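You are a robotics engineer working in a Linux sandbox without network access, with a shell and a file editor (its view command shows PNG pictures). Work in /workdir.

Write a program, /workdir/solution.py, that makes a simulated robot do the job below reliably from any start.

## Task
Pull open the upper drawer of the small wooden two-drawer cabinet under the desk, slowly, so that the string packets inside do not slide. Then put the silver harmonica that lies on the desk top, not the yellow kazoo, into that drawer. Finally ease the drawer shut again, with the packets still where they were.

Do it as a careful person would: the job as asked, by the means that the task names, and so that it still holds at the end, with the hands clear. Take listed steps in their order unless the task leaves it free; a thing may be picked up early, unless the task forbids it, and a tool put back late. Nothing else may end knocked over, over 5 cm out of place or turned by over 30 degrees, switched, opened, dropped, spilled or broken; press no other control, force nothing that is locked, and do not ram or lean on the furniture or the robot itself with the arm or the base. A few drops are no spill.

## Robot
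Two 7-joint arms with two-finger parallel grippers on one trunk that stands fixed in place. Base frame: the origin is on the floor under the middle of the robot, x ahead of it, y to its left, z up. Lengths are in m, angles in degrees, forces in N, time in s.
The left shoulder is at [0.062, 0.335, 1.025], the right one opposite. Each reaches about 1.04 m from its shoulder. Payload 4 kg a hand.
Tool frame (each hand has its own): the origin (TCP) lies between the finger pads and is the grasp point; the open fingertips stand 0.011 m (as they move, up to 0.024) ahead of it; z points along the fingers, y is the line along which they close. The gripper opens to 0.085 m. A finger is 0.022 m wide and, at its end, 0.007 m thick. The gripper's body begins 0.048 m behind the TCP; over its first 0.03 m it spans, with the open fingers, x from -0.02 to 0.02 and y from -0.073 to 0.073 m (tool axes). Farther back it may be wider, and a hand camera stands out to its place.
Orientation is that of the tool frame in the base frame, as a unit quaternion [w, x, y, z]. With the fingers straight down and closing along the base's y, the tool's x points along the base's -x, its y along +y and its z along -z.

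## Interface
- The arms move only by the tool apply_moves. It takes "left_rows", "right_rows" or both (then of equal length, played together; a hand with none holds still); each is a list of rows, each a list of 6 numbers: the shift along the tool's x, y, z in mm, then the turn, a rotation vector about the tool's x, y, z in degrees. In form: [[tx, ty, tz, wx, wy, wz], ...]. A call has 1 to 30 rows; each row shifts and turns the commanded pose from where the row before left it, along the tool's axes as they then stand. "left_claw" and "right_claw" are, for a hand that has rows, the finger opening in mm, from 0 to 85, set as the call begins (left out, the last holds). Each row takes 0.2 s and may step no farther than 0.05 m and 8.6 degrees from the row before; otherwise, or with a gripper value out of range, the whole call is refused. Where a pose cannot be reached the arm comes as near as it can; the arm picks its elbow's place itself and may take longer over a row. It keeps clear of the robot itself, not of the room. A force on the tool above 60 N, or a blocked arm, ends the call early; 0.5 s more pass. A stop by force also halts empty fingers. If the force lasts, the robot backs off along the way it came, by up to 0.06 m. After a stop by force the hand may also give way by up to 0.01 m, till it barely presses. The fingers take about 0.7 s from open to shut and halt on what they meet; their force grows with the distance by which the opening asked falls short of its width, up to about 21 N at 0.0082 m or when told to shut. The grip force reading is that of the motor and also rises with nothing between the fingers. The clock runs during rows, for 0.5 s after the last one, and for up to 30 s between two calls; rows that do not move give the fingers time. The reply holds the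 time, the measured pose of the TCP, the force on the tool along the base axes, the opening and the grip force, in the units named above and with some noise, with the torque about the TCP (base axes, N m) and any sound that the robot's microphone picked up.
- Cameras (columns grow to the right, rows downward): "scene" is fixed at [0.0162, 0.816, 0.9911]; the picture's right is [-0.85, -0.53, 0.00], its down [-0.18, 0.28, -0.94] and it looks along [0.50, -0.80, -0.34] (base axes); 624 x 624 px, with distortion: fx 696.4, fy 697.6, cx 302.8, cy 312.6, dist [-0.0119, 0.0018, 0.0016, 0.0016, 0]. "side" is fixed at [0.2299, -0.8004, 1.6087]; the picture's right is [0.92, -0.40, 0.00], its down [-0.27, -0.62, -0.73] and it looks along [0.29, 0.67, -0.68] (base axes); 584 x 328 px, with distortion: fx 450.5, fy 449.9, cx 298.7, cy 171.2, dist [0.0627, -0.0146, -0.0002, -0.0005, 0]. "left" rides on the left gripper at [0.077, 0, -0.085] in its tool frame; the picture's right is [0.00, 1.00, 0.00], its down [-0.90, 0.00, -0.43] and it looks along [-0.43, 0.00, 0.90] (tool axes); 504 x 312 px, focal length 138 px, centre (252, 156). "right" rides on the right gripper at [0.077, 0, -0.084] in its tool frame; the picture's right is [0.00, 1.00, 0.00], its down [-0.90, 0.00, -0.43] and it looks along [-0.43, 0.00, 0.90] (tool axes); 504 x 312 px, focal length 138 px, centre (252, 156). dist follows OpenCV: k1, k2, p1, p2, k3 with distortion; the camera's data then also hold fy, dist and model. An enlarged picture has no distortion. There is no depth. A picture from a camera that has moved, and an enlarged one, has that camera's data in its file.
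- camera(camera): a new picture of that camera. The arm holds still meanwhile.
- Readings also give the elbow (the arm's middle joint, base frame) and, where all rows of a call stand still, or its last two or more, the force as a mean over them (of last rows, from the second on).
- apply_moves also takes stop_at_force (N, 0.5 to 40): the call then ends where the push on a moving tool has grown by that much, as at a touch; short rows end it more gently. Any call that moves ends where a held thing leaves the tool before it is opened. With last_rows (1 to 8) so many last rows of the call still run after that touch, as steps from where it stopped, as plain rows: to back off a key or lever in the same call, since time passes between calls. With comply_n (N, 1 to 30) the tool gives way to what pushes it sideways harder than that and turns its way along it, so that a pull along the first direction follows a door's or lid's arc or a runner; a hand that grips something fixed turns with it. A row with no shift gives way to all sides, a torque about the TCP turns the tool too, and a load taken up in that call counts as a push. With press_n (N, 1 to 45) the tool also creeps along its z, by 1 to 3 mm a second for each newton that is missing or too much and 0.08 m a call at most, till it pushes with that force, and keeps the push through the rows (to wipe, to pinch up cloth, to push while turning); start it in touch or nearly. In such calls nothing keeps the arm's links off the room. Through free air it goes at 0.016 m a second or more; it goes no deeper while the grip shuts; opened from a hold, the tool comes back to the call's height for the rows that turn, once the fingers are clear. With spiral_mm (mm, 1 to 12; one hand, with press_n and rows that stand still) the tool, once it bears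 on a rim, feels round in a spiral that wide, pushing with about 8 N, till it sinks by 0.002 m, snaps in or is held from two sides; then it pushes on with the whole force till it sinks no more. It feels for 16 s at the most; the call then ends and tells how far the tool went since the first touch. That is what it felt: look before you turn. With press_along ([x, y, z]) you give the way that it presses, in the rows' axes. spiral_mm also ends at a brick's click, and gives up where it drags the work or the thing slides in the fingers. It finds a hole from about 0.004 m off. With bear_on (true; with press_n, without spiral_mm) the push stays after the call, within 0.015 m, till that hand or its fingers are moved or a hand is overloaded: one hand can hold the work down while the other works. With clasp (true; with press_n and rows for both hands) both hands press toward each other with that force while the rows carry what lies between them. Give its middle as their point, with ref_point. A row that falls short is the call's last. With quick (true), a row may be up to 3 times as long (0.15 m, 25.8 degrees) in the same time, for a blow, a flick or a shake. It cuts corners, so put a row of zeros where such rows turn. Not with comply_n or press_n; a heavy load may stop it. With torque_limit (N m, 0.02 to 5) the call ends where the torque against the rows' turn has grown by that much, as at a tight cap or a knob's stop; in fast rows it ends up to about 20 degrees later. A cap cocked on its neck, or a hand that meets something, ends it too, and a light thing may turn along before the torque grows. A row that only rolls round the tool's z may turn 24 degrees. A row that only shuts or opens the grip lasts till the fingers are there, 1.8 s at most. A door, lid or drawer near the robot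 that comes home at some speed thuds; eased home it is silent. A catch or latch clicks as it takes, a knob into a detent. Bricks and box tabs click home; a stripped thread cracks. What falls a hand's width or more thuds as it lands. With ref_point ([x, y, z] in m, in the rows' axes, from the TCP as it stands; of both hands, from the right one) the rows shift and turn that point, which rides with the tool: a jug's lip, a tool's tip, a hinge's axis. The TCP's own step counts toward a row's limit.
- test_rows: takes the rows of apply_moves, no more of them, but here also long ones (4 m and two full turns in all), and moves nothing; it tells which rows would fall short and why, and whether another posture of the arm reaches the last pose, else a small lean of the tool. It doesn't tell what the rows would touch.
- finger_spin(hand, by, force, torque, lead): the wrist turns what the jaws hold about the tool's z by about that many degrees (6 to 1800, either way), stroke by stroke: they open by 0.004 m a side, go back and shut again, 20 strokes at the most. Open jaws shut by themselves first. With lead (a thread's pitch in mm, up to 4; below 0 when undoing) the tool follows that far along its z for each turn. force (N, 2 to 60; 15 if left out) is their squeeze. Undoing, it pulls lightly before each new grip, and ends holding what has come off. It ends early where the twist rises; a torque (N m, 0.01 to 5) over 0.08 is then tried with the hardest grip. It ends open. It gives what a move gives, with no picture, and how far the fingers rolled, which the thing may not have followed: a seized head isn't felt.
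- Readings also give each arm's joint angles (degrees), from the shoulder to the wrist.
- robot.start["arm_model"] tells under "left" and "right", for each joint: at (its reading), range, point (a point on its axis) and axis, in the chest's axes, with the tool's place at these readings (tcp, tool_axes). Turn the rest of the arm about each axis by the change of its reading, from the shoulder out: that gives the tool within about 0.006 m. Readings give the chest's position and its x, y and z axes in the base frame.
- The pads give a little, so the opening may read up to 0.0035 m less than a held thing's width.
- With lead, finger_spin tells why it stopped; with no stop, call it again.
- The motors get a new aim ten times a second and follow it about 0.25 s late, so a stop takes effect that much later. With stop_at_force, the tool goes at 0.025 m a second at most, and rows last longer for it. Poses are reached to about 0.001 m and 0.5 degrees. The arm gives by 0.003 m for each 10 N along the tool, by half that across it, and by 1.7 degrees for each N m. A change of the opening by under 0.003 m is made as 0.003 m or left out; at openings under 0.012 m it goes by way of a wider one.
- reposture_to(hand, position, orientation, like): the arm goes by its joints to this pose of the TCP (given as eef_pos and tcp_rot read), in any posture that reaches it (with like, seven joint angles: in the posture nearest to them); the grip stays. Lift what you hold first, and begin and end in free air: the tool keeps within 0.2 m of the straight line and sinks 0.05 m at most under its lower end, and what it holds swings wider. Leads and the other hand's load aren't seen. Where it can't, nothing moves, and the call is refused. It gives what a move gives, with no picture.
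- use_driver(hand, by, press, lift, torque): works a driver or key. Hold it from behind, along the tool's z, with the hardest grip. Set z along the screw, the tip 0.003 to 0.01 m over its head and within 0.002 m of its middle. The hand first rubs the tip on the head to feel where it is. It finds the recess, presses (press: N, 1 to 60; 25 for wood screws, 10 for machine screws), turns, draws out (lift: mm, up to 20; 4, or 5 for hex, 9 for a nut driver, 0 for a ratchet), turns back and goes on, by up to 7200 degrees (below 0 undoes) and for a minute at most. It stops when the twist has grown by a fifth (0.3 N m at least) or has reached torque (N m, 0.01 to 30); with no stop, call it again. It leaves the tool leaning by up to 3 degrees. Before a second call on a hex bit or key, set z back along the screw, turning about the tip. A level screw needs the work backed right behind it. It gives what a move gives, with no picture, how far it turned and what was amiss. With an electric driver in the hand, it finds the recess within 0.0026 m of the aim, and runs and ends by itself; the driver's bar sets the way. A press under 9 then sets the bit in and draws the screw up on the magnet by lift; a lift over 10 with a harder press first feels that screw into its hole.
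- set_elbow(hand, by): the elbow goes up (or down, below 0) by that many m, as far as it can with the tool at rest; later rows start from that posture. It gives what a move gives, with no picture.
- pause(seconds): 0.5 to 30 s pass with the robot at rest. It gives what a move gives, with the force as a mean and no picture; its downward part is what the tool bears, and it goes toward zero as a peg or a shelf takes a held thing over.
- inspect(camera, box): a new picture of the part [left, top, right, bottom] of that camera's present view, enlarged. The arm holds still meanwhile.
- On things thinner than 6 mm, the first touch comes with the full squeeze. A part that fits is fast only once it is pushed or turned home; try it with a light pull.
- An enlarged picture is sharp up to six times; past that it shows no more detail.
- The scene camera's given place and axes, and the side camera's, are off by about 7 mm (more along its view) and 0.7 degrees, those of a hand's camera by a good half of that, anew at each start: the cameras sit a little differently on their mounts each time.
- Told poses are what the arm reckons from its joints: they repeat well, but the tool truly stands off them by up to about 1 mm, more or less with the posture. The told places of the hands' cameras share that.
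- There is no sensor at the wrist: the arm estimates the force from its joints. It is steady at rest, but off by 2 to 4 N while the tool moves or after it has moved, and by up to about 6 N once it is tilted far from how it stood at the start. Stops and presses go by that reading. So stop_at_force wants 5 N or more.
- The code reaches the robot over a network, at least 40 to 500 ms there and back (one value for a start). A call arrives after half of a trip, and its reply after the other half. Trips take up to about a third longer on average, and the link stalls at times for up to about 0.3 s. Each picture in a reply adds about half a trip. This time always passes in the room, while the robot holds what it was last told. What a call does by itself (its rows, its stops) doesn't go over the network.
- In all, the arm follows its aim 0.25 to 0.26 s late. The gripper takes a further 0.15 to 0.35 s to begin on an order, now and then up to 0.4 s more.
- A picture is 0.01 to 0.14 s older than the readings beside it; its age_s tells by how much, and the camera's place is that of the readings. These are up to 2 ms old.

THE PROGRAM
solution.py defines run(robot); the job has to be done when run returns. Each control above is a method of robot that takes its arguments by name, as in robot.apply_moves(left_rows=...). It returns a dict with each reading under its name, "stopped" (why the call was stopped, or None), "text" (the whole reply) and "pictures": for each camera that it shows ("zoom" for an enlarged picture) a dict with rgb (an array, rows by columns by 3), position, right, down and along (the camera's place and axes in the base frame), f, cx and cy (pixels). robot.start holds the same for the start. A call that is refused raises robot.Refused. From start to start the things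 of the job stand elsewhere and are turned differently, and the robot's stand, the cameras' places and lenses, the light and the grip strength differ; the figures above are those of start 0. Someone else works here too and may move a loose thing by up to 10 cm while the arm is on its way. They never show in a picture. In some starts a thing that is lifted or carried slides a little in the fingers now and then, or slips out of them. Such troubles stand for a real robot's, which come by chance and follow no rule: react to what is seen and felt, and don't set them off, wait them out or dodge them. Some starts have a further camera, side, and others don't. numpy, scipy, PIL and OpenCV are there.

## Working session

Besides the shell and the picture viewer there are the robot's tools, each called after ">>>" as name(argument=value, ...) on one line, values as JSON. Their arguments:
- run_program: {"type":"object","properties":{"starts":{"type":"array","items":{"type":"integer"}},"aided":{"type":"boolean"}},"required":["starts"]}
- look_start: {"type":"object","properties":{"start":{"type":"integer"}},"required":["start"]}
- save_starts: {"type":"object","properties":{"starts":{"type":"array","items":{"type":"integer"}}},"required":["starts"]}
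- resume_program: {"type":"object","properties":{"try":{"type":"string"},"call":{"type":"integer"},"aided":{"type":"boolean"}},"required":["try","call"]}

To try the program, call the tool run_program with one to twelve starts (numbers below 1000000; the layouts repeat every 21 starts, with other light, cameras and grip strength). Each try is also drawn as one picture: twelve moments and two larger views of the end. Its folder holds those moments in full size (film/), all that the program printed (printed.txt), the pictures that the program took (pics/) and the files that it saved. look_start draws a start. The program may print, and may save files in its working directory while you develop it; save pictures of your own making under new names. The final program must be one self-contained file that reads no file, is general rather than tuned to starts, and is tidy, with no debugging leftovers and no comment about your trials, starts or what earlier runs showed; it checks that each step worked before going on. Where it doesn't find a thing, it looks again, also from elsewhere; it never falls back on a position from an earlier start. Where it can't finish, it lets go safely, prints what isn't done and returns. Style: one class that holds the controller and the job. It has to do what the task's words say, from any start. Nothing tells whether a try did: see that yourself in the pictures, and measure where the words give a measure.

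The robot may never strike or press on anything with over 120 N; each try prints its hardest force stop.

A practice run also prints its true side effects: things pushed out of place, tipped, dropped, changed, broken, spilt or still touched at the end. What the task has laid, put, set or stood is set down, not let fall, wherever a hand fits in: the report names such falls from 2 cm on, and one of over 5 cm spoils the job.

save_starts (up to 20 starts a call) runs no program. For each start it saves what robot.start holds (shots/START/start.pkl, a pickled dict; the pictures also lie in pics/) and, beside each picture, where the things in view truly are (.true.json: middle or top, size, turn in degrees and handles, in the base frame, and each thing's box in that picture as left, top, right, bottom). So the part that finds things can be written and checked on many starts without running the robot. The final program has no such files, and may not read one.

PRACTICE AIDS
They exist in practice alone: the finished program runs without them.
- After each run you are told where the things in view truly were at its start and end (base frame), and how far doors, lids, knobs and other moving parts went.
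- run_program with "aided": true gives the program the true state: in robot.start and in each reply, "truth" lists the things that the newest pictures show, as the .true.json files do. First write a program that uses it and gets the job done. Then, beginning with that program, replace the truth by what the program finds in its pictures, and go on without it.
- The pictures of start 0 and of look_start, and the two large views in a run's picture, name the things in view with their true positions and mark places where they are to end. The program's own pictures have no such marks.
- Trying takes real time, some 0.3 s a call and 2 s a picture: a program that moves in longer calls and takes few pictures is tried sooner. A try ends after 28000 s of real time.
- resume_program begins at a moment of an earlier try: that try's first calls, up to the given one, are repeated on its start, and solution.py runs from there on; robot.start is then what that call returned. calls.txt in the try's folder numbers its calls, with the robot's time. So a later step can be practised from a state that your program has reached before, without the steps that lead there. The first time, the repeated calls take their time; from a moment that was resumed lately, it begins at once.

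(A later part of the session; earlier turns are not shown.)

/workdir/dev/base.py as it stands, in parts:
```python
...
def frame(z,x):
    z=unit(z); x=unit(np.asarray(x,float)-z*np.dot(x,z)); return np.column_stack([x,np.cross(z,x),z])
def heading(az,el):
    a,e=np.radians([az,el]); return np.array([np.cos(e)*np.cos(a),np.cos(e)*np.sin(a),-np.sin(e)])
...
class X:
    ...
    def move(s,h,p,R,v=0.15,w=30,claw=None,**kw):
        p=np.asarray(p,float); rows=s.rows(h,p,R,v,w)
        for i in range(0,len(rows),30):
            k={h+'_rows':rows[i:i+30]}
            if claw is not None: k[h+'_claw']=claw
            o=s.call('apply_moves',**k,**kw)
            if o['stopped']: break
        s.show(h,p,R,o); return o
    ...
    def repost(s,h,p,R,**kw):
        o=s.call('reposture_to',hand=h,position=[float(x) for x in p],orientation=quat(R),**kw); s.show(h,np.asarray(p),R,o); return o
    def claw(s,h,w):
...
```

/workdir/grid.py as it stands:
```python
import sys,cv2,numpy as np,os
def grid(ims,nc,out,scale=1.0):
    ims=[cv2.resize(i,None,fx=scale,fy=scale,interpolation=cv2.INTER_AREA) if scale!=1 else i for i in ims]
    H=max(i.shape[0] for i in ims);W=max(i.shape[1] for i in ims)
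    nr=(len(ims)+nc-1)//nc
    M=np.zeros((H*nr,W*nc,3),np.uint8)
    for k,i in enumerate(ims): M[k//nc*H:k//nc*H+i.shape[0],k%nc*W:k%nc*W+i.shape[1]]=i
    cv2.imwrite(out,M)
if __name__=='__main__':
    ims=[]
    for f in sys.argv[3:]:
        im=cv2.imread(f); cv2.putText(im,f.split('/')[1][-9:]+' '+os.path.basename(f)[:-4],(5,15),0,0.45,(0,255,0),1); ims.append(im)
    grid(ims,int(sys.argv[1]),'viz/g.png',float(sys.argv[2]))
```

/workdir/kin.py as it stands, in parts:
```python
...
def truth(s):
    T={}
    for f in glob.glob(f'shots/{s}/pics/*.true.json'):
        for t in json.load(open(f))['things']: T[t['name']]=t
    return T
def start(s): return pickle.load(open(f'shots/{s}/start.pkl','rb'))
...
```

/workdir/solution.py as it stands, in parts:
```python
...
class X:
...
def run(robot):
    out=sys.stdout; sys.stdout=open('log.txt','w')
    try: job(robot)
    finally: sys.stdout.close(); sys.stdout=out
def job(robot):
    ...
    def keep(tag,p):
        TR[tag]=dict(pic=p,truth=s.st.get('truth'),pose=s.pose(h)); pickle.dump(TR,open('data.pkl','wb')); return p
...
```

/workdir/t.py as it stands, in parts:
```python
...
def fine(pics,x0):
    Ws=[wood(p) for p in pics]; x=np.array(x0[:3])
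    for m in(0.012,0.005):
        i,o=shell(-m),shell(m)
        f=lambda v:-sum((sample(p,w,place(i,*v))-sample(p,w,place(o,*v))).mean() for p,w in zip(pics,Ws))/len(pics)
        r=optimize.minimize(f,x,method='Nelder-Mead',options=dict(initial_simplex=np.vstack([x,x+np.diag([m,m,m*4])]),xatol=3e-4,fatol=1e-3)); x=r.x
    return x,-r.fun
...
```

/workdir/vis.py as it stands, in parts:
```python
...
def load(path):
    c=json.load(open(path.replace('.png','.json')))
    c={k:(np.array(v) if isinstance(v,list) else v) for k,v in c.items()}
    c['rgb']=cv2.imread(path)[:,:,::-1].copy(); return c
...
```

```bash
cd /workdir && python3 - <<'E'
from kin import *
d=start(0); m=d['arm_model']['left']; print(m); print(d['arm_model']['right']['range'], d['arm_model']['right']['point'][1]); print([k for k in d]); print({k:type(v).__name__ for k,v in d['pictures']['left'].items()})
E
```

```text
{'at': [26.52, 28.08, 42.29, 86.35, -19.34, 73.08, -161.96], 'range': [[-175.0, 175.0], [-126.0, 126.0], [-175.0, 175.0], [2.0, 145.0], [-175.0, 175.0], [-117.0, 117.0], [-175.0, 175.0]], 'point': [[0.06, 0.33, -0.1284], [0.0624, 0.3348, 0.0], [0.1538, 0.2963, 0.1856], [0.2437, 0.2462, 0.3692], [0.4346, 0.3021, 0.3065], [0.531, 0.3333, 0.2756], [0.531, 0.3332, 0.1082]], 'axis': [[0.0, 0.0, -1.0], [0.4465, 0.8948, 0.0], [0.4211, -0.2102, 0.8823], [-0.2009, 0.927, 0.3167], [0.9095, 0.2966, -0.2913], [-0.3101, 0.9507, 0.0], [-0.0002, -0.0001, -1.0]], 'slides': [False, False, False, False, False, False, False], 'tcp': [0.531, 0.3331, -0.0339], 'tool_axes': [[-1.0, -0.0005, 0.0002], [-0.0005, 1.0, -0.0001], [-0.0002, -0.0001, -1.0]]}
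[[-175.0, 175.0], [-126.0, 126.0], [-175.0, 175.0], [2.0, 145.0], [-175.0, 175.0], [-117.0, 117.0], [-175.0, 175.0]] [0.0601, -0.3354, 0.0]
['stopped', 'text', 'time', 'left_eef_pos', 'left_tcp_rot', 'left_contact_force', 'left_wrist_torque', 'left_gripper_width', 'left_gripper_force', 'left_joint angles', 'left_elbow', 'right_eef_pos', 'right_tcp_rot', 'right_contact_force', 'right_wrist_torque', 'right_gripper_width', 'right_gripper_force', 'right_joint angles', 'right_elbow', 'chest position', 'chest axes', 'pictures', 'arm_model']
{'position': 'ndarray', 'right': 'ndarray', 'down': 'ndarray', 'along': 'ndarray', 'f': 'float', 'cx': 'float', 'cy': 'float', 'age_s': 'float', 'rgb': 'ndarray'}
```

```bash
mkdir -p /workdir/dev && cd /workdir && cat > dev/job.py <<'E'
"""Open the cabinet's upper drawer, lay the harmonica in it and ease it shut.

A frame is (x, y, heading in degrees) on the floor. Places in a frame are
(right, inward, up) in metres, with inward along the heading.
"""
import itertools

import cv2
import numpy as np
from scipy import ndimage, optimize
from scipy.spatial.transform import Rotation

HANDS = ("left", "right")
UP = np.array([0.0, 0.0, 1.0])
BASE = np.array([0.0, 0.0, 0.0])

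# The robot.
ROW_TIME = 0.2
WRIST_TO_TCP = 0.3095
REACH = 0.725                        # shoulder to wrist, the elbow still a little bent
WIDE = 0.085

# The furniture. The cabinet's frame lies under the middle of its front, the desk's under its corner.
CABINET = ((-0.21, 0.0, 0.045), (0.21, 0.55, 0.538))
DESK = ((0.0, 0.0, 0.675), (1.2, 0.6, 0.70))
DESK_TOP = DESK[1][2]
BAR = np.array([0.0, -0.031, 0.465])
DRAWER_FLOOR, DRAWER_HALF_WIDTH, DRAWER_WALL = 0.378, 0.17, 0.03
DRAWER_SIDE_TOP, DRAWER_FRONT_TOP = 0.48, 0.513
PULL, SLOW, CREEP = 0.30, 0.045, 0.008

# The things: width, length, height.
HARMONICA = np.array([0.027, 0.10, 0.019])
KAZOO = np.array([0.024, 0.11, 0.023])


class HarmonicaJob:
    """Controller, vision and the steps of the job."""

    def __init__(self, robot):
        self.robot = robot
        self.state = dict(robot.start)
        self.arms = robot.start["arm_model"]
        self.cabinet = self.desk = self.kazoo = None

    # ------------------------------------------------------------------ geometry

    @staticmethod
    def axes_of(frame):
        """The frame's right, inward and up as columns."""
        cos, sin = np.cos(np.radians(frame[2])), np.sin(np.radians(frame[2]))
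        return np.array([[sin, cos, 0.0], [-cos, sin, 0.0], UP])

    def place(self, frame, points):
        """Base coordinates of places given in a frame."""
        return np.asarray(points) @ self.axes_of(frame).T + [frame[0], frame[1], 0.0]

    def local(self, frame, points):
        """Places in a frame of points given in base coordinates."""
        return (np.asarray(points) - [frame[0], frame[1], 0.0]) @ self.axes_of(frame)

    def shifted(self, frame, right, inward, turn=0.0):
        return np.array([*self.place(frame, [right, inward, 0.0])[:2], frame[2] + turn])

    def grid(self, frame, rights, inwards, height):
        """Level grid of points, indexed by right and inward."""
        return self.place(frame, np.stack(np.broadcast_arrays(rights[:, None], inwards, height), -1))

    # ------------------------------------------------------------------ pictures

    @staticmethod
    def project(picture, points):
        """Column and row of base points; those behind the camera fall outside the picture."""
        rays = points - picture["position"]
        depth = np.maximum(rays @ picture["along"], 1e-4)
        return (picture["cx"] + picture["f"] * (rays @ picture["right"]) / depth,
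                picture["cy"] + picture["f"] * (rays @ picture["down"]) / depth)

    def sample(self, picture, image, points):
        """Values of an image that belongs to the picture at base points, zero outside it."""
        columns, rows = self.project(picture, points)
        return ndimage.map_coordinates(image, [rows - 0.5, columns - 0.5], order=1)

    def match(self, views, probes, frame, window, turns, step, count=1):
        """Where probe points agree best with the views, as (score, frame), best first.

        views are (picture, feature image) pairs and probes(margin) gives points
        and their weights. The window and the turns are those around the frame.
        """
        def feature(points):
            return sum(self.sample(picture, image, points) for picture, image in views) / len(views)

        points, weights = probes(1.2 * step)
        pad = int(np.hypot(points[:, 0], points[:, 1]).max() / step) + 2
        rights, inwards = (np.arange(low - pad * step, high + (pad + 0.5) * step, step) for low, high in window)
        maps = {z: feature(self.grid(frame, rights, inwards, z)) for z in set(points[:, 2])}
        scores = np.zeros((len(turns), len(rights) - 2 * pad, len(inwards) - 2 * pad))
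        for score, turn in zip(scores, turns):
            cells = np.rint(self.place((0, 0, 90 + turn), points)[:, :2] / step).astype(int) + pad
            for (i, j), z, weight in zip(cells, points[:, 2], weights):
                score += weight * maps[z][i:i + score.shape[0], j:j + score.shape[1]]
        peaks = np.argwhere(scores == ndimage.maximum_filter(scores, size=(9, 13, 13)))
        peaks = peaks[np.argsort(-scores[tuple(peaks.T)])[:count]]

        def cost(at, points, weights):
            at = at if len(turns) > 1 else [*at, turns[0]]
            return -feature(self.place(self.shifted(frame, *at), points)) @ weights

        found = []
        for k, i, j in peaks:
            free = 3 if len(turns) > 1 else 2
            at = np.array([rights[i + pad], inwards[j + pad], turns[k]])[:free]
            for margin in (step, 0.5 * step):
                simplex = np.vstack([at, at + np.diag([margin, margin, 2.0][:free])])
                at = optimize.minimize(cost, at, probes(margin), method="Nelder-Mead",
                                       options=dict(initial_simplex=simplex, xatol=0.01, fatol=1e-3)).x
            found.append((-cost(at, *probes(step)), self.shifted(frame, *[*at, turns[k]][:3])))
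        return sorted(found, key=lambda entry: -entry[0])

    @staticmethod
    def contrast(inner, outer):
        """Probes that take the mean at the outer points from that at the inner ones."""
        weights = np.r_[np.full(len(inner), 1 / len(inner)), np.full(len(outer), -1 / len(outer))]
        return np.array([*inner, *outer]), weights

    def box_probes(self, low, high, margin, upright=False):
        """Probes just inside and outside the level edges of a box, and its upright ones if asked."""
        def edges(low, high):
            for axis in range(3 if upright else 2):
                choices = [np.linspace(a, b, 8)[1:-1] if k == axis else (a, b)
                           for k, (a, b) in enumerate(zip(low, high))]
                yield from itertools.product(*choices)

        low, high = np.array(low), np.array(high)
        return self.contrast(list(edges(low + margin, high - margin)), list(edges(low - margin, high + margin)))

    @staticmethod
    def colours(picture, blur=1.0):
        return cv2.GaussianBlur(picture["rgb"].astype(np.float32), (0, 0), blur).transpose(2, 0, 1)

    def flatten(self, picture, corner, right, down, size, step):
        """The part of a plane that begins at the corner, as a camera facing it would show it."""
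        along, offset = np.cross(right, down), corner - picture["position"]
        across, downward = ((np.arange(round(length / step)) + 0.5) * step for length in size)
        points = corner + across[:, None] * right + downward[:, None, None] * down
        columns, rows = (np.float32(pixels - 0.5) for pixels in self.project(picture, points))
        rgb = cv2.remap(picture["rgb"], columns, rows, cv2.INTER_LINEAR, borderMode=cv2.BORDER_REPLICATE)
        clear = cv2.remap(picture["clear"], columns, rows, cv2.INTER_NEAREST)
        return dict(rgb=rgb, clear=clear, position=picture["position"], right=right, down=down, along=along,
                    f=offset @ along / step, cx=-(offset @ right) / step, cy=-(offset @ down) / step)

    # ------------------------------------------------------------------ finding things

    def cabinet_guesses(self, pictures):
        """Places where a wooden box of the cabinet's size stands out from the floor."""
        views = []
        for picture in pictures:
            _, green, blue = self.colours(picture)
            views.append((picture, np.clip((green - blue) / (green + blue + 10) / 0.15, -1, 1)))
        return self.match(views, lambda margin: self.box_probes(*CABINET, margin, upright=True), BASE,
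                          ((-0.8, 0.8), (0.2, 1.2)), np.arange(-120, 121, 4), 0.0125, count=4)

    def bar_in(self, picture, front, slack):
        """Score and frame of the drawer's front as its handle shows it, near the given frame."""
        right = self.axes_of(front)[:, 0]
        flat = self.flatten(picture, self.place(front, BAR + [-0.16, 0, 0.16]), right, -UP, (0.32, 0.32), 0.001)
        shade = np.log(self.colours(flat)[1] + 10)
        edges = np.hypot(*(ndimage.gaussian_filter(shade, (1.0, 3.0), order=(k, 0)) * k for k in (1, 2)))
        edges = np.tanh(ndimage.gaussian_filter(edges, 2.0) / 0.08) * flat["clear"]
        inner = [BAR + [x, 0, z] for x in np.linspace(-0.044, 0.044, 9) for z in (-0.004, 0, 0.004)]
        outer = [BAR + [x, 0, z] for x in np.linspace(-0.03, 0.03, 5) for z in (-0.014, 0.014)]
        outer += [BAR + [x, 0, z] for x in (-0.085, -0.062, 0.062, 0.085) for z in (-0.004, 0, 0.004)]
        return self.match([(flat, edges)], lambda _: self.contrast(inner, outer), front,
                          ((-slack, slack), (-slack, slack)), [0], 0.002)[0]

    def desk_in(self, pictures):
        """Score and frame of the desk's corner, whose top is brighter than all around it."""
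        def probes(margin):
            def edges(inset):
                return ([(x, inset, DESK_TOP) for x in np.linspace(0.02, 0.5, 30)]
                        + [(inset, y, DESK_TOP) for y in np.linspace(0.02, 0.4, 30)])
            return self.contrast(edges(margin), edges(-margin))

        views = [(picture, np.log(self.colours(picture)[1] + 60)) for picture in pictures]
        return self.match(views, probes, self.cabinet, ((-0.25, 0.2), (-0.2, 0.15)), np.arange(-15, 16, 2), 0.008)[0]
E
cat > t1.py <<'E'
from kin import *
import sys,time; sys.path.insert(0,'dev')
from job import *
import types
def J(s):
    d=start(s); j=HarmonicaJob(types.SimpleNamespace(start=d))
    for p in d['pictures'].values(): p['clear']=np.ones(p['rgb'].shape[:2],np.uint8)
    return j,d
def cab(s):
    hd=np.array(truth(s)['top pedestal drawer']['handles'][0]); return np.r_[hd[:2]+0.031*np.array([.7071,.7071]),45]
if __name__=='__main__':
  E=[]
  for s in range(0,80,1):
    j,d=J(s); c=cab(s); pics=[d['pictures'][h] for h in HANDS]; t=time.time()
    g=j.cabinet_guesses(pics); t=time.time()-t; j.cabinet=g[0][1]
    err=lambda f: np.r_[j.local(c,[*f[:2],0])[:2]*1000,f[2]-45]
    b=[j.bar_in(pics[1],x[1],0.04) for x in g]; dk=j.desk_in(pics)
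    E.append(np.r_[g[0][0],g[1][0],err(g[0][1]),b[0][0],max(x[0] for x in b[1:]),err(b[0][1])[:2],dk[0],err(dk[1]),t])
  np.set_printoptions(precision=2,suppress=True,linewidth=200); E=np.array(E)
  print('sc sc2 ex ey ea | bar bar2 bx by | desk dx dy da t')
  for q in(0,5,50,95,100): print(np.percentile(E,q,axis=0))
E
python3 t1.py
```

```text
sc sc2 ex ey ea | bar bar2 bx by | desk dx dy da t
[   0.43    0.35  -38.45  -10.37 -180.88    0.      0.    -10.59   -9.85    0.1  -284.57 -214.36 -189.39    0.26]
[   0.49    0.41  -16.94   -9.75 -180.19   -0.     -0.     -6.66   -4.75    0.15 -264.35 -166.58 -180.3     0.27]
[  0.61   0.59  -5.82   3.8   -0.46   0.19   0.07   7.34  12.91   0.24  14.69 149.28  -6.94   0.49]
[  0.68   0.68   5.51 553.91   1.55   0.54   0.49  39.18 594.7    1.33 139.97 653.73   6.41   0.53]
[  0.74   0.74  10.6  555.36   1.96   0.66   0.57  42.31 596.31   1.42 238.24 697.61  19.58   0.54]
```

```bash
cd /workdir && python3 - <<'E'
s=open('dev/job.py').read()
a=s.index('    def box_probes'); b=s.index('    @staticmethod\n    def colours')
s=s[:a]+'''    @staticmethod
    def box_edges(low, high, axes):
        """Points on those edges of a box that run along the given axes."""
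        return [point for axis in axes for point in itertools.product(
            *(np.linspace(a, b, 8)[1:-1] if k == axis else (a, b) for k, (a, b) in enumerate(zip(low, high))))]

'''+s[b:]
a=s.index('    @staticmethod\n    def contrast'); b=s.index('    @staticmethod\n    def box_edges')
s=s[:a]+'''    @staticmethod
    def contrast(inner, outer):
        """Probes that take the mean at the outer points from that at the inner ones."""
        weights = np.r_[np.full(len(inner), 1 / len(inner)), np.full(len(outer), -1 / len(outer))]
        return np.array([*inner, *outer]), weights

'''+s[b:]
s=s.replace('''        views = []
        for picture in pictures:
            _, green, blue''','''        def outline(inset):
            low, high = np.add(CABINET[0], inset), np.subtract(CABINET[1], inset)
            return [point for point in self.box_edges(low, high, (0, 1, 2)) if point[1] < high[1]]

        views = []
        for picture in pictures:
            _, green, blue''')
s=s.replace('''lambda margin: self.box_probes(*CABINET, margin, upright=True), BASE,''','''lambda margin: self.contrast(outline(margin), outline(-margin)), BASE,''')
open('dev/job.py','w').write(s)
E
python3 t1.py
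```

```text
sc sc2 ex ey ea | bar bar2 bx by | desk dx dy da t
[   0.59    0.48 -224.8   -17.01  -88.73    0.      0.   -265.68  -12.12    0.16 -287.62 -218.85  -95.97    0.26]
[   0.67    0.56  -10.79  -11.1    -0.78    0.14   -0.     -7.92   -5.07    0.22 -277.88 -193.97   -7.69    0.33]
[   0.81    0.69   -1.51   -2.47    0.57    0.3     0.11    2.58    5.37    0.41 -189.71  -81.97   -4.88    0.43]
[  0.9    0.79   7.43   3.85   2.24   0.55   0.34  11.43  18.16   1.34  40.84 172.06  15.3    0.46]
[  0.95   0.81  12.02 202.02   3.1    0.66   0.49  14.76 241.12   1.42 206.16 345.02  18.47   0.48]
```

```bash
cd /workdir && python3 - <<'E'
s=open('dev/job.py').read()
s=s.replace('''        views = [(picture, np.log(self.colours(picture)[1] + 60)) for picture in pictures]
        return self.match(views, probes, self.cabinet, ((-0.25, 0.2), (-0.2, 0.15)), np.arange(-15, 16, 2), 0.008)[0]''','''        views = []
        for picture in pictures:
            light = self.colours(picture).sum(axis=0)
            above = self.grid(self.cabinet, np.linspace(0, 0.4, 20), np.linspace(-0.1, 0.3, 20), DESK_TOP)
            level = np.percentile(self.sample(picture, light, above), 85)
            views.append((picture, np.minimum(light / max(level, 1.0), 1.0) ** 2))
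        return self.match(views, probes, self.cabinet, ((-0.12, 0.15), (-0.2, 0.05)), np.arange(-12, 13, 2), 0.008)[0]''')
s=s.replace("[rows - 0.5, columns - 0.5], order=1)","[rows - 0.5, columns - 0.5], order=1, mode=\"nearest\")").replace(", zero outside it.",".")
s=s.replace('''            low, high = np.add(CABINET[0], inset), np.subtract(CABINET[1], inset)
            return [point for point in self.box_edges(low, high, (0, 1, 2)) if point[1] < high[1]]''','''            low, high = np.add(CABINET[0], inset), np.subtract(CABINET[1], inset)
            return [point for point in self.box_edges(low, high, (0, 1, 2)) if point[1] < high[1]]''')
open('dev/job.py','w').write(s)
s=open('t1.py').read()
s=s.replace("  for q in(0,5","  print([(i,E[i].round(2).tolist()) for i in range(80) if abs(E[i,2:4]).max()>16])\n  for q in(0,5")
open('t1.py','w').write(s)
E
python3 t1.py
```

```text
sc sc2 ex ey ea | bar bar2 bx by | desk dx dy da t
[(21, [0.8, 0.61, 5.98, -17.01, 0.21, 0.26, 0.11, 9.84, -12.12, 0.39, 21.46, -95.29, -4.95, 0.46]), (27, [0.74, 0.71, -224.8, 202.02, -88.73, -0.0, 0.16, -265.68, 241.12, 0.14, -213.19, 220.36, -90.19, 0.42]), (68, [0.81, 0.69, -16.48, 5.28, -0.78, 0.55, 0.0, -9.17, 12.73, 0.31, 28.73, -88.03, -3.47, 0.46]), (73, [0.67, 0.61, -16.39, -1.73, -0.82, 0.25, 0.24, -10.78, 15.55, 0.28, 19.38, -87.4, -4.28, 0.46])]
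[   0.59    0.48 -224.8   -17.01  -88.73   -0.     -0.   -265.68  -12.12    0.14 -213.19 -137.93  -90.19    0.23]
[   0.67    0.56  -10.79  -11.1    -0.78    0.14   -0.     -7.92   -5.07    0.22   11.52 -125.48   -5.03    0.24]
[  0.81   0.69  -1.51  -2.47   0.57   0.3    0.11   2.58   5.37   0.37  21.93 -89.32  -4.34   0.44]
[  0.9    0.79   7.43   3.85   2.24   0.55   0.32  11.43  18.16   0.46  40.17 -82.29   1.05   0.46]
[  0.95   0.81  12.02 202.02   3.1    0.66   0.4   14.76 241.12   0.48  41.87 220.36   1.78   0.47]
```

```bash
cd /workdir && cat > t2.py <<'E'
from t1 import *
from grid import grid
def draw(j,im,pic,P,col):
    u,v=j.project(pic,np.array(P))
    for a,b in zip(u,v):
        if abs(a)<2000 and abs(b)<2000: cv2.circle(im,(int(a),int(b)),1,col,-1)
if __name__=='__main__':
  ims=[];R=[]
  for s in range(0,42):
    j,d=J(s); c=cab(s); j.cabinet=c; pics=[d['pictures'][h] for h in HANDS]
    sc,f=j.desk_in(pics); e=np.r_[j.local(c,[*f[:2],0])[:2]*1000,f[2]-45]; R.append((s,*e.round().astype(int).tolist()))
    if e[1]<-105 and len(ims)<6:
        for p in pics:
            im=p['rgb'][:,:,::-1].copy(); draw(j,im,p,j.place(f,[(x,0,.7) for x in np.linspace(0,.5,30)]+[(0,x,.7) for x in np.linspace(0,.4,30)]),(0,255,0)); cv2.putText(im,str(s),(5,15),0,0.5,(0,255,0),1); ims.append(im)
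  print(R); grid(ims,2,'viz/g.png')
E
python3 t2.py
```

```text
[(0, 17, -89, -5), (1, 36, -16, 1), (2, 17, -87, -4), (3, 25, -87, -4), (4, 42, -122, 1), (5, 12, -86, -4), (6, 25, -86, -5), (7, 14, -88, -5), (8, 21, -89, -5), (9, 17, -89, -5), (10, 37, -130, 2), (11, 9, -87, -5), (12, 8, -90, -5), (13, 20, -92, -4), (14, 13, -85, -5), (15, 37, -119, 0), (16, 24, -96, -5), (17, 18, -88, -5), (18, 18, -93, -4), (19, 16, -86, -5), (20, 23, -86, -4), (21, 22, -95, -5), (22, 10, -81, -5), (23, 36, -125, 0), (24, 40, -113, 1), (25, 17, -90, -5), (26, 37, -105, 1), (27, 25, -92, -4), (28, 22, -87, -5), (29, 19, -78, -4), (30, 15, -84, -5), (31, 40, -115, 0), (32, 38, -116, 1), (33, 20, -88, -4), (34, 21, -108, -1), (35, 27, -104, -2), (36, 14, -84, -5), (37, 41, -112, 2), (38, 21, -82, -5), (39, 21, -90, -5), (40, 18, -85, -5), (41, 26, -91, -5)]
```

View /workdir/viz/g.png

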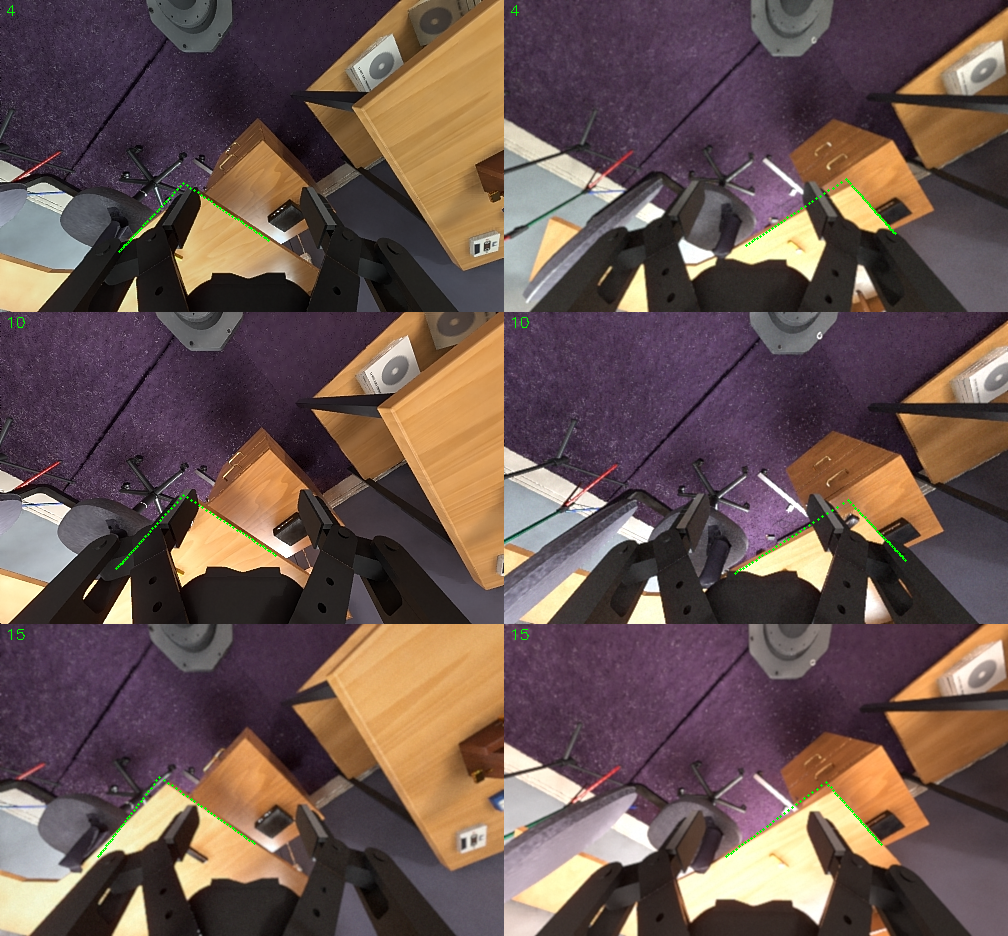

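```bash
cd /workdir && python3 - <<'E'
s=open('dev/job.py').read()
s=s.replace("((-0.12, 0.15), (-0.2, 0.05)), np.arange(-12, 13, 2), 0.008)[0]","((-0.12, 0.15), (-0.2, 0.05)), [0], 0.005)[0]")
a=s.index('        def probes(margin):\n            def edges(inset):'); b=s.index('        views = []\n        for picture in pictures:\n            light')
s=s[:a]+'''        def edges(*insets):
            return [point for inset in insets for along in np.linspace(0.03, 0.3, 20)
                    for point in ((along, inset, DESK_TOP), (inset, along, DESK_TOP))]

        probes = self.contrast(edges(0.005, 0.015, 0.025), edges(-0.005, -0.015, -0.025))
'''+s[b:]
s=s.replace("return self.match(views, probes, self.cabinet","return self.match(views, lambda _: probes, self.cabinet")
open('dev/job.py','w').write(s)
E
cat > t3.py <<'E'
from t2 import *
E=[]
for s in range(80):
    j,d=J(s); c=cab(s); j.cabinet=c; pics=[d['pictures'][h] for h in HANDS]
    sc,f=j.desk_in(pics); E.append(np.r_[sc,j.local(c,[*f[:2],0])[:2]*1000])
E=np.array(E); print(np.percentile(E,[0,5,50,95,100],axis=0).round(2))
ims=[]
for run in('008_start1','008_start2','008_start19'):
    D=pickle.load(open(f'runs/{run}/data.pkl','rb')); s=int(run.split('start')[1]); j,d=J(s); c=cab(s)
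    for tag in('front_left','front_right','bar1','barz1'):
        p=D[tag]['pic']; p['clear']=np.ones(p['rgb'].shape[:2],np.uint8); keep=[]; m=j.match
        j.match=lambda v,*a,**k:(keep.append(v[0]),m(v,*a,**k))[1]
        sc,f=j.bar_in(p,j.shifted(c,0.01,-0.01),0.04); del j.match
        print(run,tag,round(sc,2),(j.local(c,[*f[:2],0])[:2]*1000).round(1))
        ims.append(np.hstack([keep[0][0]['rgb'][60:260,60:260,::-1],np.dstack([np.uint8(keep[0][1][60:260,60:260]*255)]*3)]))
grid(ims,4,'viz/g.png')
E
python3 t3.py
```

```text
[[   0.2    24.2  -122.5 ]
 [   0.25   29.25 -115.97]
 [   0.43   34.89 -105.06]
 [   0.54   47.27  -93.88]
 [   0.56  166.25  -10.  ]]
008_start1 front_left 0.43 [-1.1  7.3]
008_start1 front_right 0.83 [-0.9 -5.6]
008_start1 bar1 0.8 [-1.2 -3.5]
008_start1 barz1 0.85 [-1.9 -3.6]
008_start2 front_left 0.55 [-5.8  7.9]
008_start2 front_right 0.72 [-2.9  5.1]
008_start2 bar1 0.81 [-0.7 -1.7]
008_start2 barz1 0.85 [-0.5 -2.6]
008_start19 front_left 0.1 [-25.7  -5.8]
008_start19 front_right 0.82 [-10.5  -8. ]
008_start19 bar1 0.8 [-2.1 -2.2]
008_start19 barz1 0.84 [-2.3 -3.2]
```

View /workdir/viz/g.png

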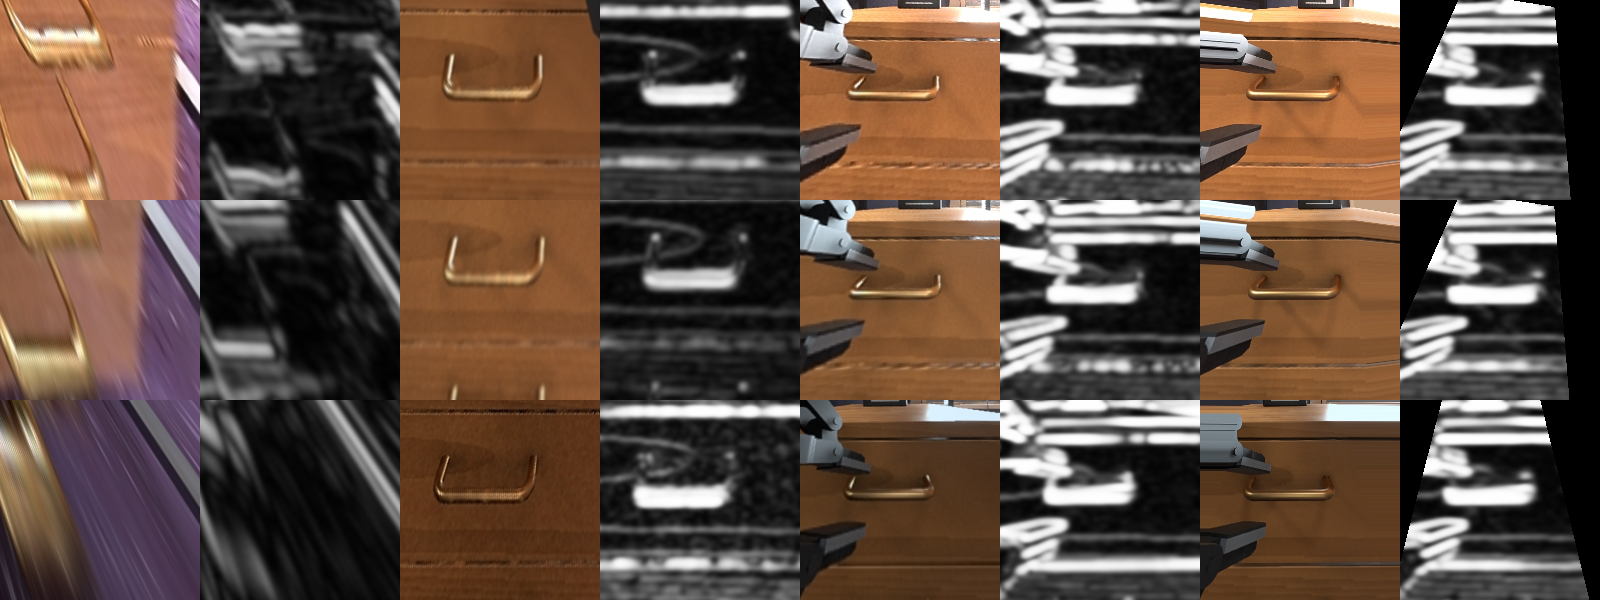

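```bash
cd /workdir && cat > dev/job.py <<'E'
"""Open the cabinet's upper drawer, lay the harmonica in it and ease it shut.

A frame is (x, y, heading in degrees) on the floor. Places in a frame are
(right, inward, up) in metres, with inward along the heading. A tool pose is
a position and a matrix whose columns are the tool's axes.
"""
import itertools

import cv2
import numpy as np
from scipy import ndimage, optimize
from scipy.spatial.transform import Rotation

HANDS = ("left", "right")
UP = np.array([0.0, 0.0, 1.0])
BASE = np.zeros(3)

# The robot.
ROW_TIME = 0.2
WRIST_TO_TCP = 0.3095
REACH = 0.726                       # shoulder to wrist, with the elbow still a little bent
WIDE = 0.085
TOUCH = 6                           # N
SWING_HEIGHT = 0.9

# The furniture. The cabinet's frame is at the middle of its front, the desk's at its corner.
CABINET = ((-0.21, 0.0, 0.045), (0.21, 0.55, 0.538))
CABINET_TOP = CABINET[1][2]
DESK = ((-0.01, -0.01, 0.675), (1.2, 0.6, 0.70))
DESK_TOP = DESK[1][2]
OUTSIDE = -0.2                      # this far before the cabinet a hand passes the desk's edge

# The drawer, in the frame of its front.
BAR = np.array([0.0, -0.031, 0.465])
DRAWER_FLOOR = 0.378
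DRAWER_INSIDE = 0.03
DRAWER_WALLS = (((-0.21, 0.0, 0.35), (0.21, DRAWER_INSIDE, 0.513)),
                ((-0.19, 0.0, 0.35), (-0.17, 0.5, 0.48)),
                ((0.17, 0.0, 0.35), (0.19, 0.5, 0.48)))
PULL = 0.30
SLOW, CREEP = 0.045, 0.008          # m/s

# The things.
HARMONICA = ((-0.0135, -0.05, 0.0), (0.0135, 0.05, 0.019))
KAZOO = ((-0.012, -0.055, 0.0), (0.012, 0.055, 0.023))
PACKETS_HEIGHT = 0.02
LIFT = 0.045


class HarmonicaJob:
    """The controller, the vision and the steps of the job."""

    def __init__(self, robot):
        self.robot = robot
        self.state = dict(robot.start)
        self.arms = robot.start["arm_model"]
        self.cabinet = self.desk = self.kazoo = None    # frames
        self.travel = 0.0                               # how far the drawer stands open
        self.puller = self.carrier = None               # the hands for the drawer and the harmonica
        self.shut_position = self.grip_pose = None      # where the puller held the shut and the open drawer
        self.on_handle = False
        self.drawer_view = None                         # the open drawer before the harmonica goes in
        self.packets_begin = None
        self.pictures = []

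    # ---------------------------------------------------------------- geometry

    @staticmethod
    def axes_of(frame):
        """The frame's right, inward and up as columns."""
        cos, sin = np.cos(np.radians(frame[2])), np.sin(np.radians(frame[2]))
        return np.array([[sin, cos, 0.0], [-cos, sin, 0.0], UP])

    def place(self, frame, points):
        """Base coordinates of places given in a frame."""
        return np.asarray(points) @ self.axes_of(frame).T + [frame[0], frame[1], 0.0]

    def local(self, frame, points):
        """Places in a frame of points given in base coordinates."""
        return (np.asarray(points) - [frame[0], frame[1], 0.0]) @ self.axes_of(frame)

    def shifted(self, frame, right, inward, turn=0.0):
        return np.array([*self.place(frame, [right, inward, 0.0])[:2], frame[2] + turn])

    def grid(self, frame, rights, inwards, height):
        """A level grid of points, indexed by right and inward."""
        return self.place(frame, np.stack(np.broadcast_arrays(rights[:, None], inwards, height), -1))

    @staticmethod
    def at_height(point, height):
        return np.array([point[0], point[1], height])

    @staticmethod
    def pointing(heading, pitch):
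        """Tool axes with the fingers along a heading, pitched down, and the camera above them."""
        return Rotation.from_euler("ZYZ", [heading, 90 + pitch, 180], degrees=True).as_matrix()

    @staticmethod
    def level(axes):
        """The level direction in which the fingers of such a tool point."""
        return np.cross(UP, axes[:, 1])

    @property
    def front(self):
        """The frame of the drawer's front."""
        return self.shifted(self.cabinet, 0.0, -self.travel)

    # ---------------------------------------------------------------- the robot's shape and reach

    @staticmethod
    def fingertip(opening):
        """How far the fingertips stand ahead of the TCP."""
        return 0.0235 - 0.013 * (opening / WIDE) ** 2.7

    def tip_depth(self, axes, opening):
        """How far the fingers' lowest edge lies under the TCP."""
        return -self.fingertip(opening) * axes[2, 2] + 0.011 * abs(axes[2, 0])

    def hand_shape(self, opening):
        """Balls (x, y, z, radius) in tool axes: those that the hand's camera sees, and the others."""
        tip = [0.0, opening / 2 + 0.003, self.fingertip(opening) - 0.009, 0.011]
        joint = [0.0, opening / 2 + 0.008, self.fingertip(opening) - 0.045, 0.017]
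        knuckle = [0.0, 0.03 + 0.2 * opening, -0.06, 0.028]
        finger = np.vstack([np.linspace(tip, joint, 6), np.linspace(joint, knuckle, 4)])
        camera = np.array([[0.078, 0.022, -0.092, 0.025], [0.058, 0.025, -0.145, 0.025]])
        wrist = [[0.0, 0.0, -z, 0.047] for z in np.arange(0.12, 0.36, 0.04)]
        mirror = [1, -1, 1, 1]
        return (np.vstack([finger, finger * mirror, [0.0, 0.0, -0.08, 0.042]]),
                np.vstack([camera, camera * mirror, wrist, [-0.042, 0.0, -0.095, 0.022]]))

    def gap(self, points, box):
        """Distance of points from a box (frame, low corner, high corner)."""
        frame, low, high = box
        places = self.local(frame, points)
        return np.linalg.norm(places - np.clip(places, low, high), axis=-1)

    def clearance(self, positions, axes, opening, boxes):
        """The least gap between the boxes and the hand at any of the positions."""
        balls = np.vstack(self.hand_shape(opening))
        centres = np.asarray(positions)[:, None] + balls[:, :3] @ axes.T
        return min(((self.gap(centres, box) - balls[:, 3]).min() for box in boxes), default=np.inf)

    def from_chest(self, points):
        return self.state["chest position"] + np.asarray(points) @ np.array(self.state["chest axes"])

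    def shoulder(self, hand):
        return self.from_chest(self.arms[hand]["point"][1])

    def bearing(self, hand, point):
        """The heading from a shoulder to a point."""
        x, y = np.subtract(point[:2], self.shoulder(hand)[:2])
        return np.degrees(np.arctan2(y, x))

    def stretch(self, hand, positions, axes):
        """The longest distance from shoulder to wrist that the tool needs at the positions."""
        return np.linalg.norm(positions - WRIST_TO_TCP * axes[:, 2] - self.shoulder(hand), axis=-1).max()

    def tool_at(self, hand, joints):
        """The tool pose that joint angles give."""
        arm = self.arms[hand]
        position, axes = np.array(arm["tcp"]), np.array(arm["tool_axes"]).T
        for angle, pivot, axis in reversed(list(zip(np.subtract(joints, arm["at"]), arm["point"], arm["axis"]))):
            turn = Rotation.from_rotvec(np.multiply(axis, angle), degrees=True).as_matrix()
            position, axes = turn @ (position - pivot) + pivot, turn @ axes
        return self.from_chest(position), np.array(self.state["chest axes"]).T @ axes

    def posture(self, hand, position, axes):
        """Joint angles that reach a pose with the elbow up and the wrist little twisted."""
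        def error(joints):
            reached, reached_axes = self.tool_at(hand, joints)
            turn = Rotation.from_matrix(reached_axes @ axes.T).as_rotvec()
            return np.r_[reached - position, 0.3 * turn, 1e-3 * joints[2], 1e-5 * joints[[4, 6]]]

        low, high = np.transpose(self.arms[hand]["range"])
        guess = [-self.bearing(hand, position), 45.0, 0.0, 100.0, 0.0, 10.0, 0.0]
        return optimize.least_squares(error, guess, bounds=(low + 5, high - 5), x_scale=30, max_nfev=60).x

    # ---------------------------------------------------------------- moving

    def call(self, control, **arguments):
        reply = getattr(self.robot, control)(**arguments)
        self.state.update(reply)
        return reply

    def pose(self, hand):
        w, x, y, z = self.state[hand + "_tcp_rot"]
        return np.array(self.state[hand + "_eef_pos"]), Rotation.from_quat([x, y, z, w]).as_matrix()

    def opening(self, hand):
        return self.state[hand + "_gripper_width"]

    def move(self, hand, position, axes=None, speed=0.15, opening=None, **options):
        """Move in a straight line, easing in and out. Returns why the robot stopped early, if it did."""
        if opening is not None:
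            options[hand + "_claw"] = 1000 * opening
        axes = self.pose(hand)[1] if axes is None else axes

        def way():
            start, start_axes = self.pose(hand)
            return start_axes.T @ (position - start), Rotation.from_matrix(start_axes.T @ axes).as_rotvec()

        shift, turn = way()
        seconds = np.pi / 2 * max(np.linalg.norm(shift) / speed, np.degrees(np.linalg.norm(turn)) / 40)
        pieces = int(seconds / (28 * ROW_TIME)) + 1
        count = int(seconds / pieces / ROW_TIME) + 2
        for remaining in range(pieces, 0, -1):
            shift, turn = way()
            eased = (1 - np.cos(np.linspace(0, np.pi, count + 1))) / 2 / remaining
            rows = [[*Rotation.from_rotvec(-done * turn).apply(1000 * step * shift).tolist(),
                     *np.degrees(step * turn).tolist()] for done, step in zip(eased, np.diff(eased))]
            stopped = self.call("apply_moves", **{hand + "_rows": rows}, **options)["stopped"]
            if stopped:
                return stopped
        return None

    def check_arrival(self, hand, position, stopped):
        miss = np.linalg.norm(self.pose(hand)[0] - position)
        if miss > 0.012:
            raise RuntimeError(f"the {hand} hand ended {miss:.3f} m short of its goal ({stopped or 'out of reach'})")

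    def go(self, hand, position, axes=None, **options):
        """A move through free air, which has to arrive."""
        self.check_arrival(hand, position, self.move(hand, position, axes, **options))

    def feel(self, hand, position, force=TOUCH, speed=0.025):
        """A slow move that ends at a touch. Returns whether it was stopped."""
        return bool(self.move(hand, position, speed=speed, stop_at_force=force))

    def swing(self, hand, position, axes):
        """Change the arm's posture high above the furniture, then come straight down to a pose."""
        here = self.pose(hand)[0]
        if here[2] < SWING_HEIGHT - 0.03:
            self.go(hand, self.at_height(here, SWING_HEIGHT))
        above = self.at_height(position, max(position[2], SWING_HEIGHT))
        x, y, z, w = Rotation.from_matrix(axes).as_quat().tolist()
        reply = self.call("reposture_to", hand=hand, position=above.tolist(), orientation=[w, x, y, z],
                          like=self.posture(hand, above, axes).tolist())
        self.check_arrival(hand, above, reply["stopped"])
        if position[2] < SWING_HEIGHT:
            self.go(hand, position, axes, speed=0.2)

    def set_fingers(self, hand, opening):
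        """Open or shut the fingers and wait for them."""
        self.call("apply_moves", **{hand + "_rows": [[0.0] * 6] * 6, hand + "_claw": 1000 * opening})

    # ---------------------------------------------------------------- pictures

    def look(self, hand):
        """A new picture from a hand's camera, with a mask of what its own fingers leave clear."""
        return self.masked(hand, self.call("camera", camera=hand)["pictures"][hand])

    def look_closer(self, hand, picture, point, size):
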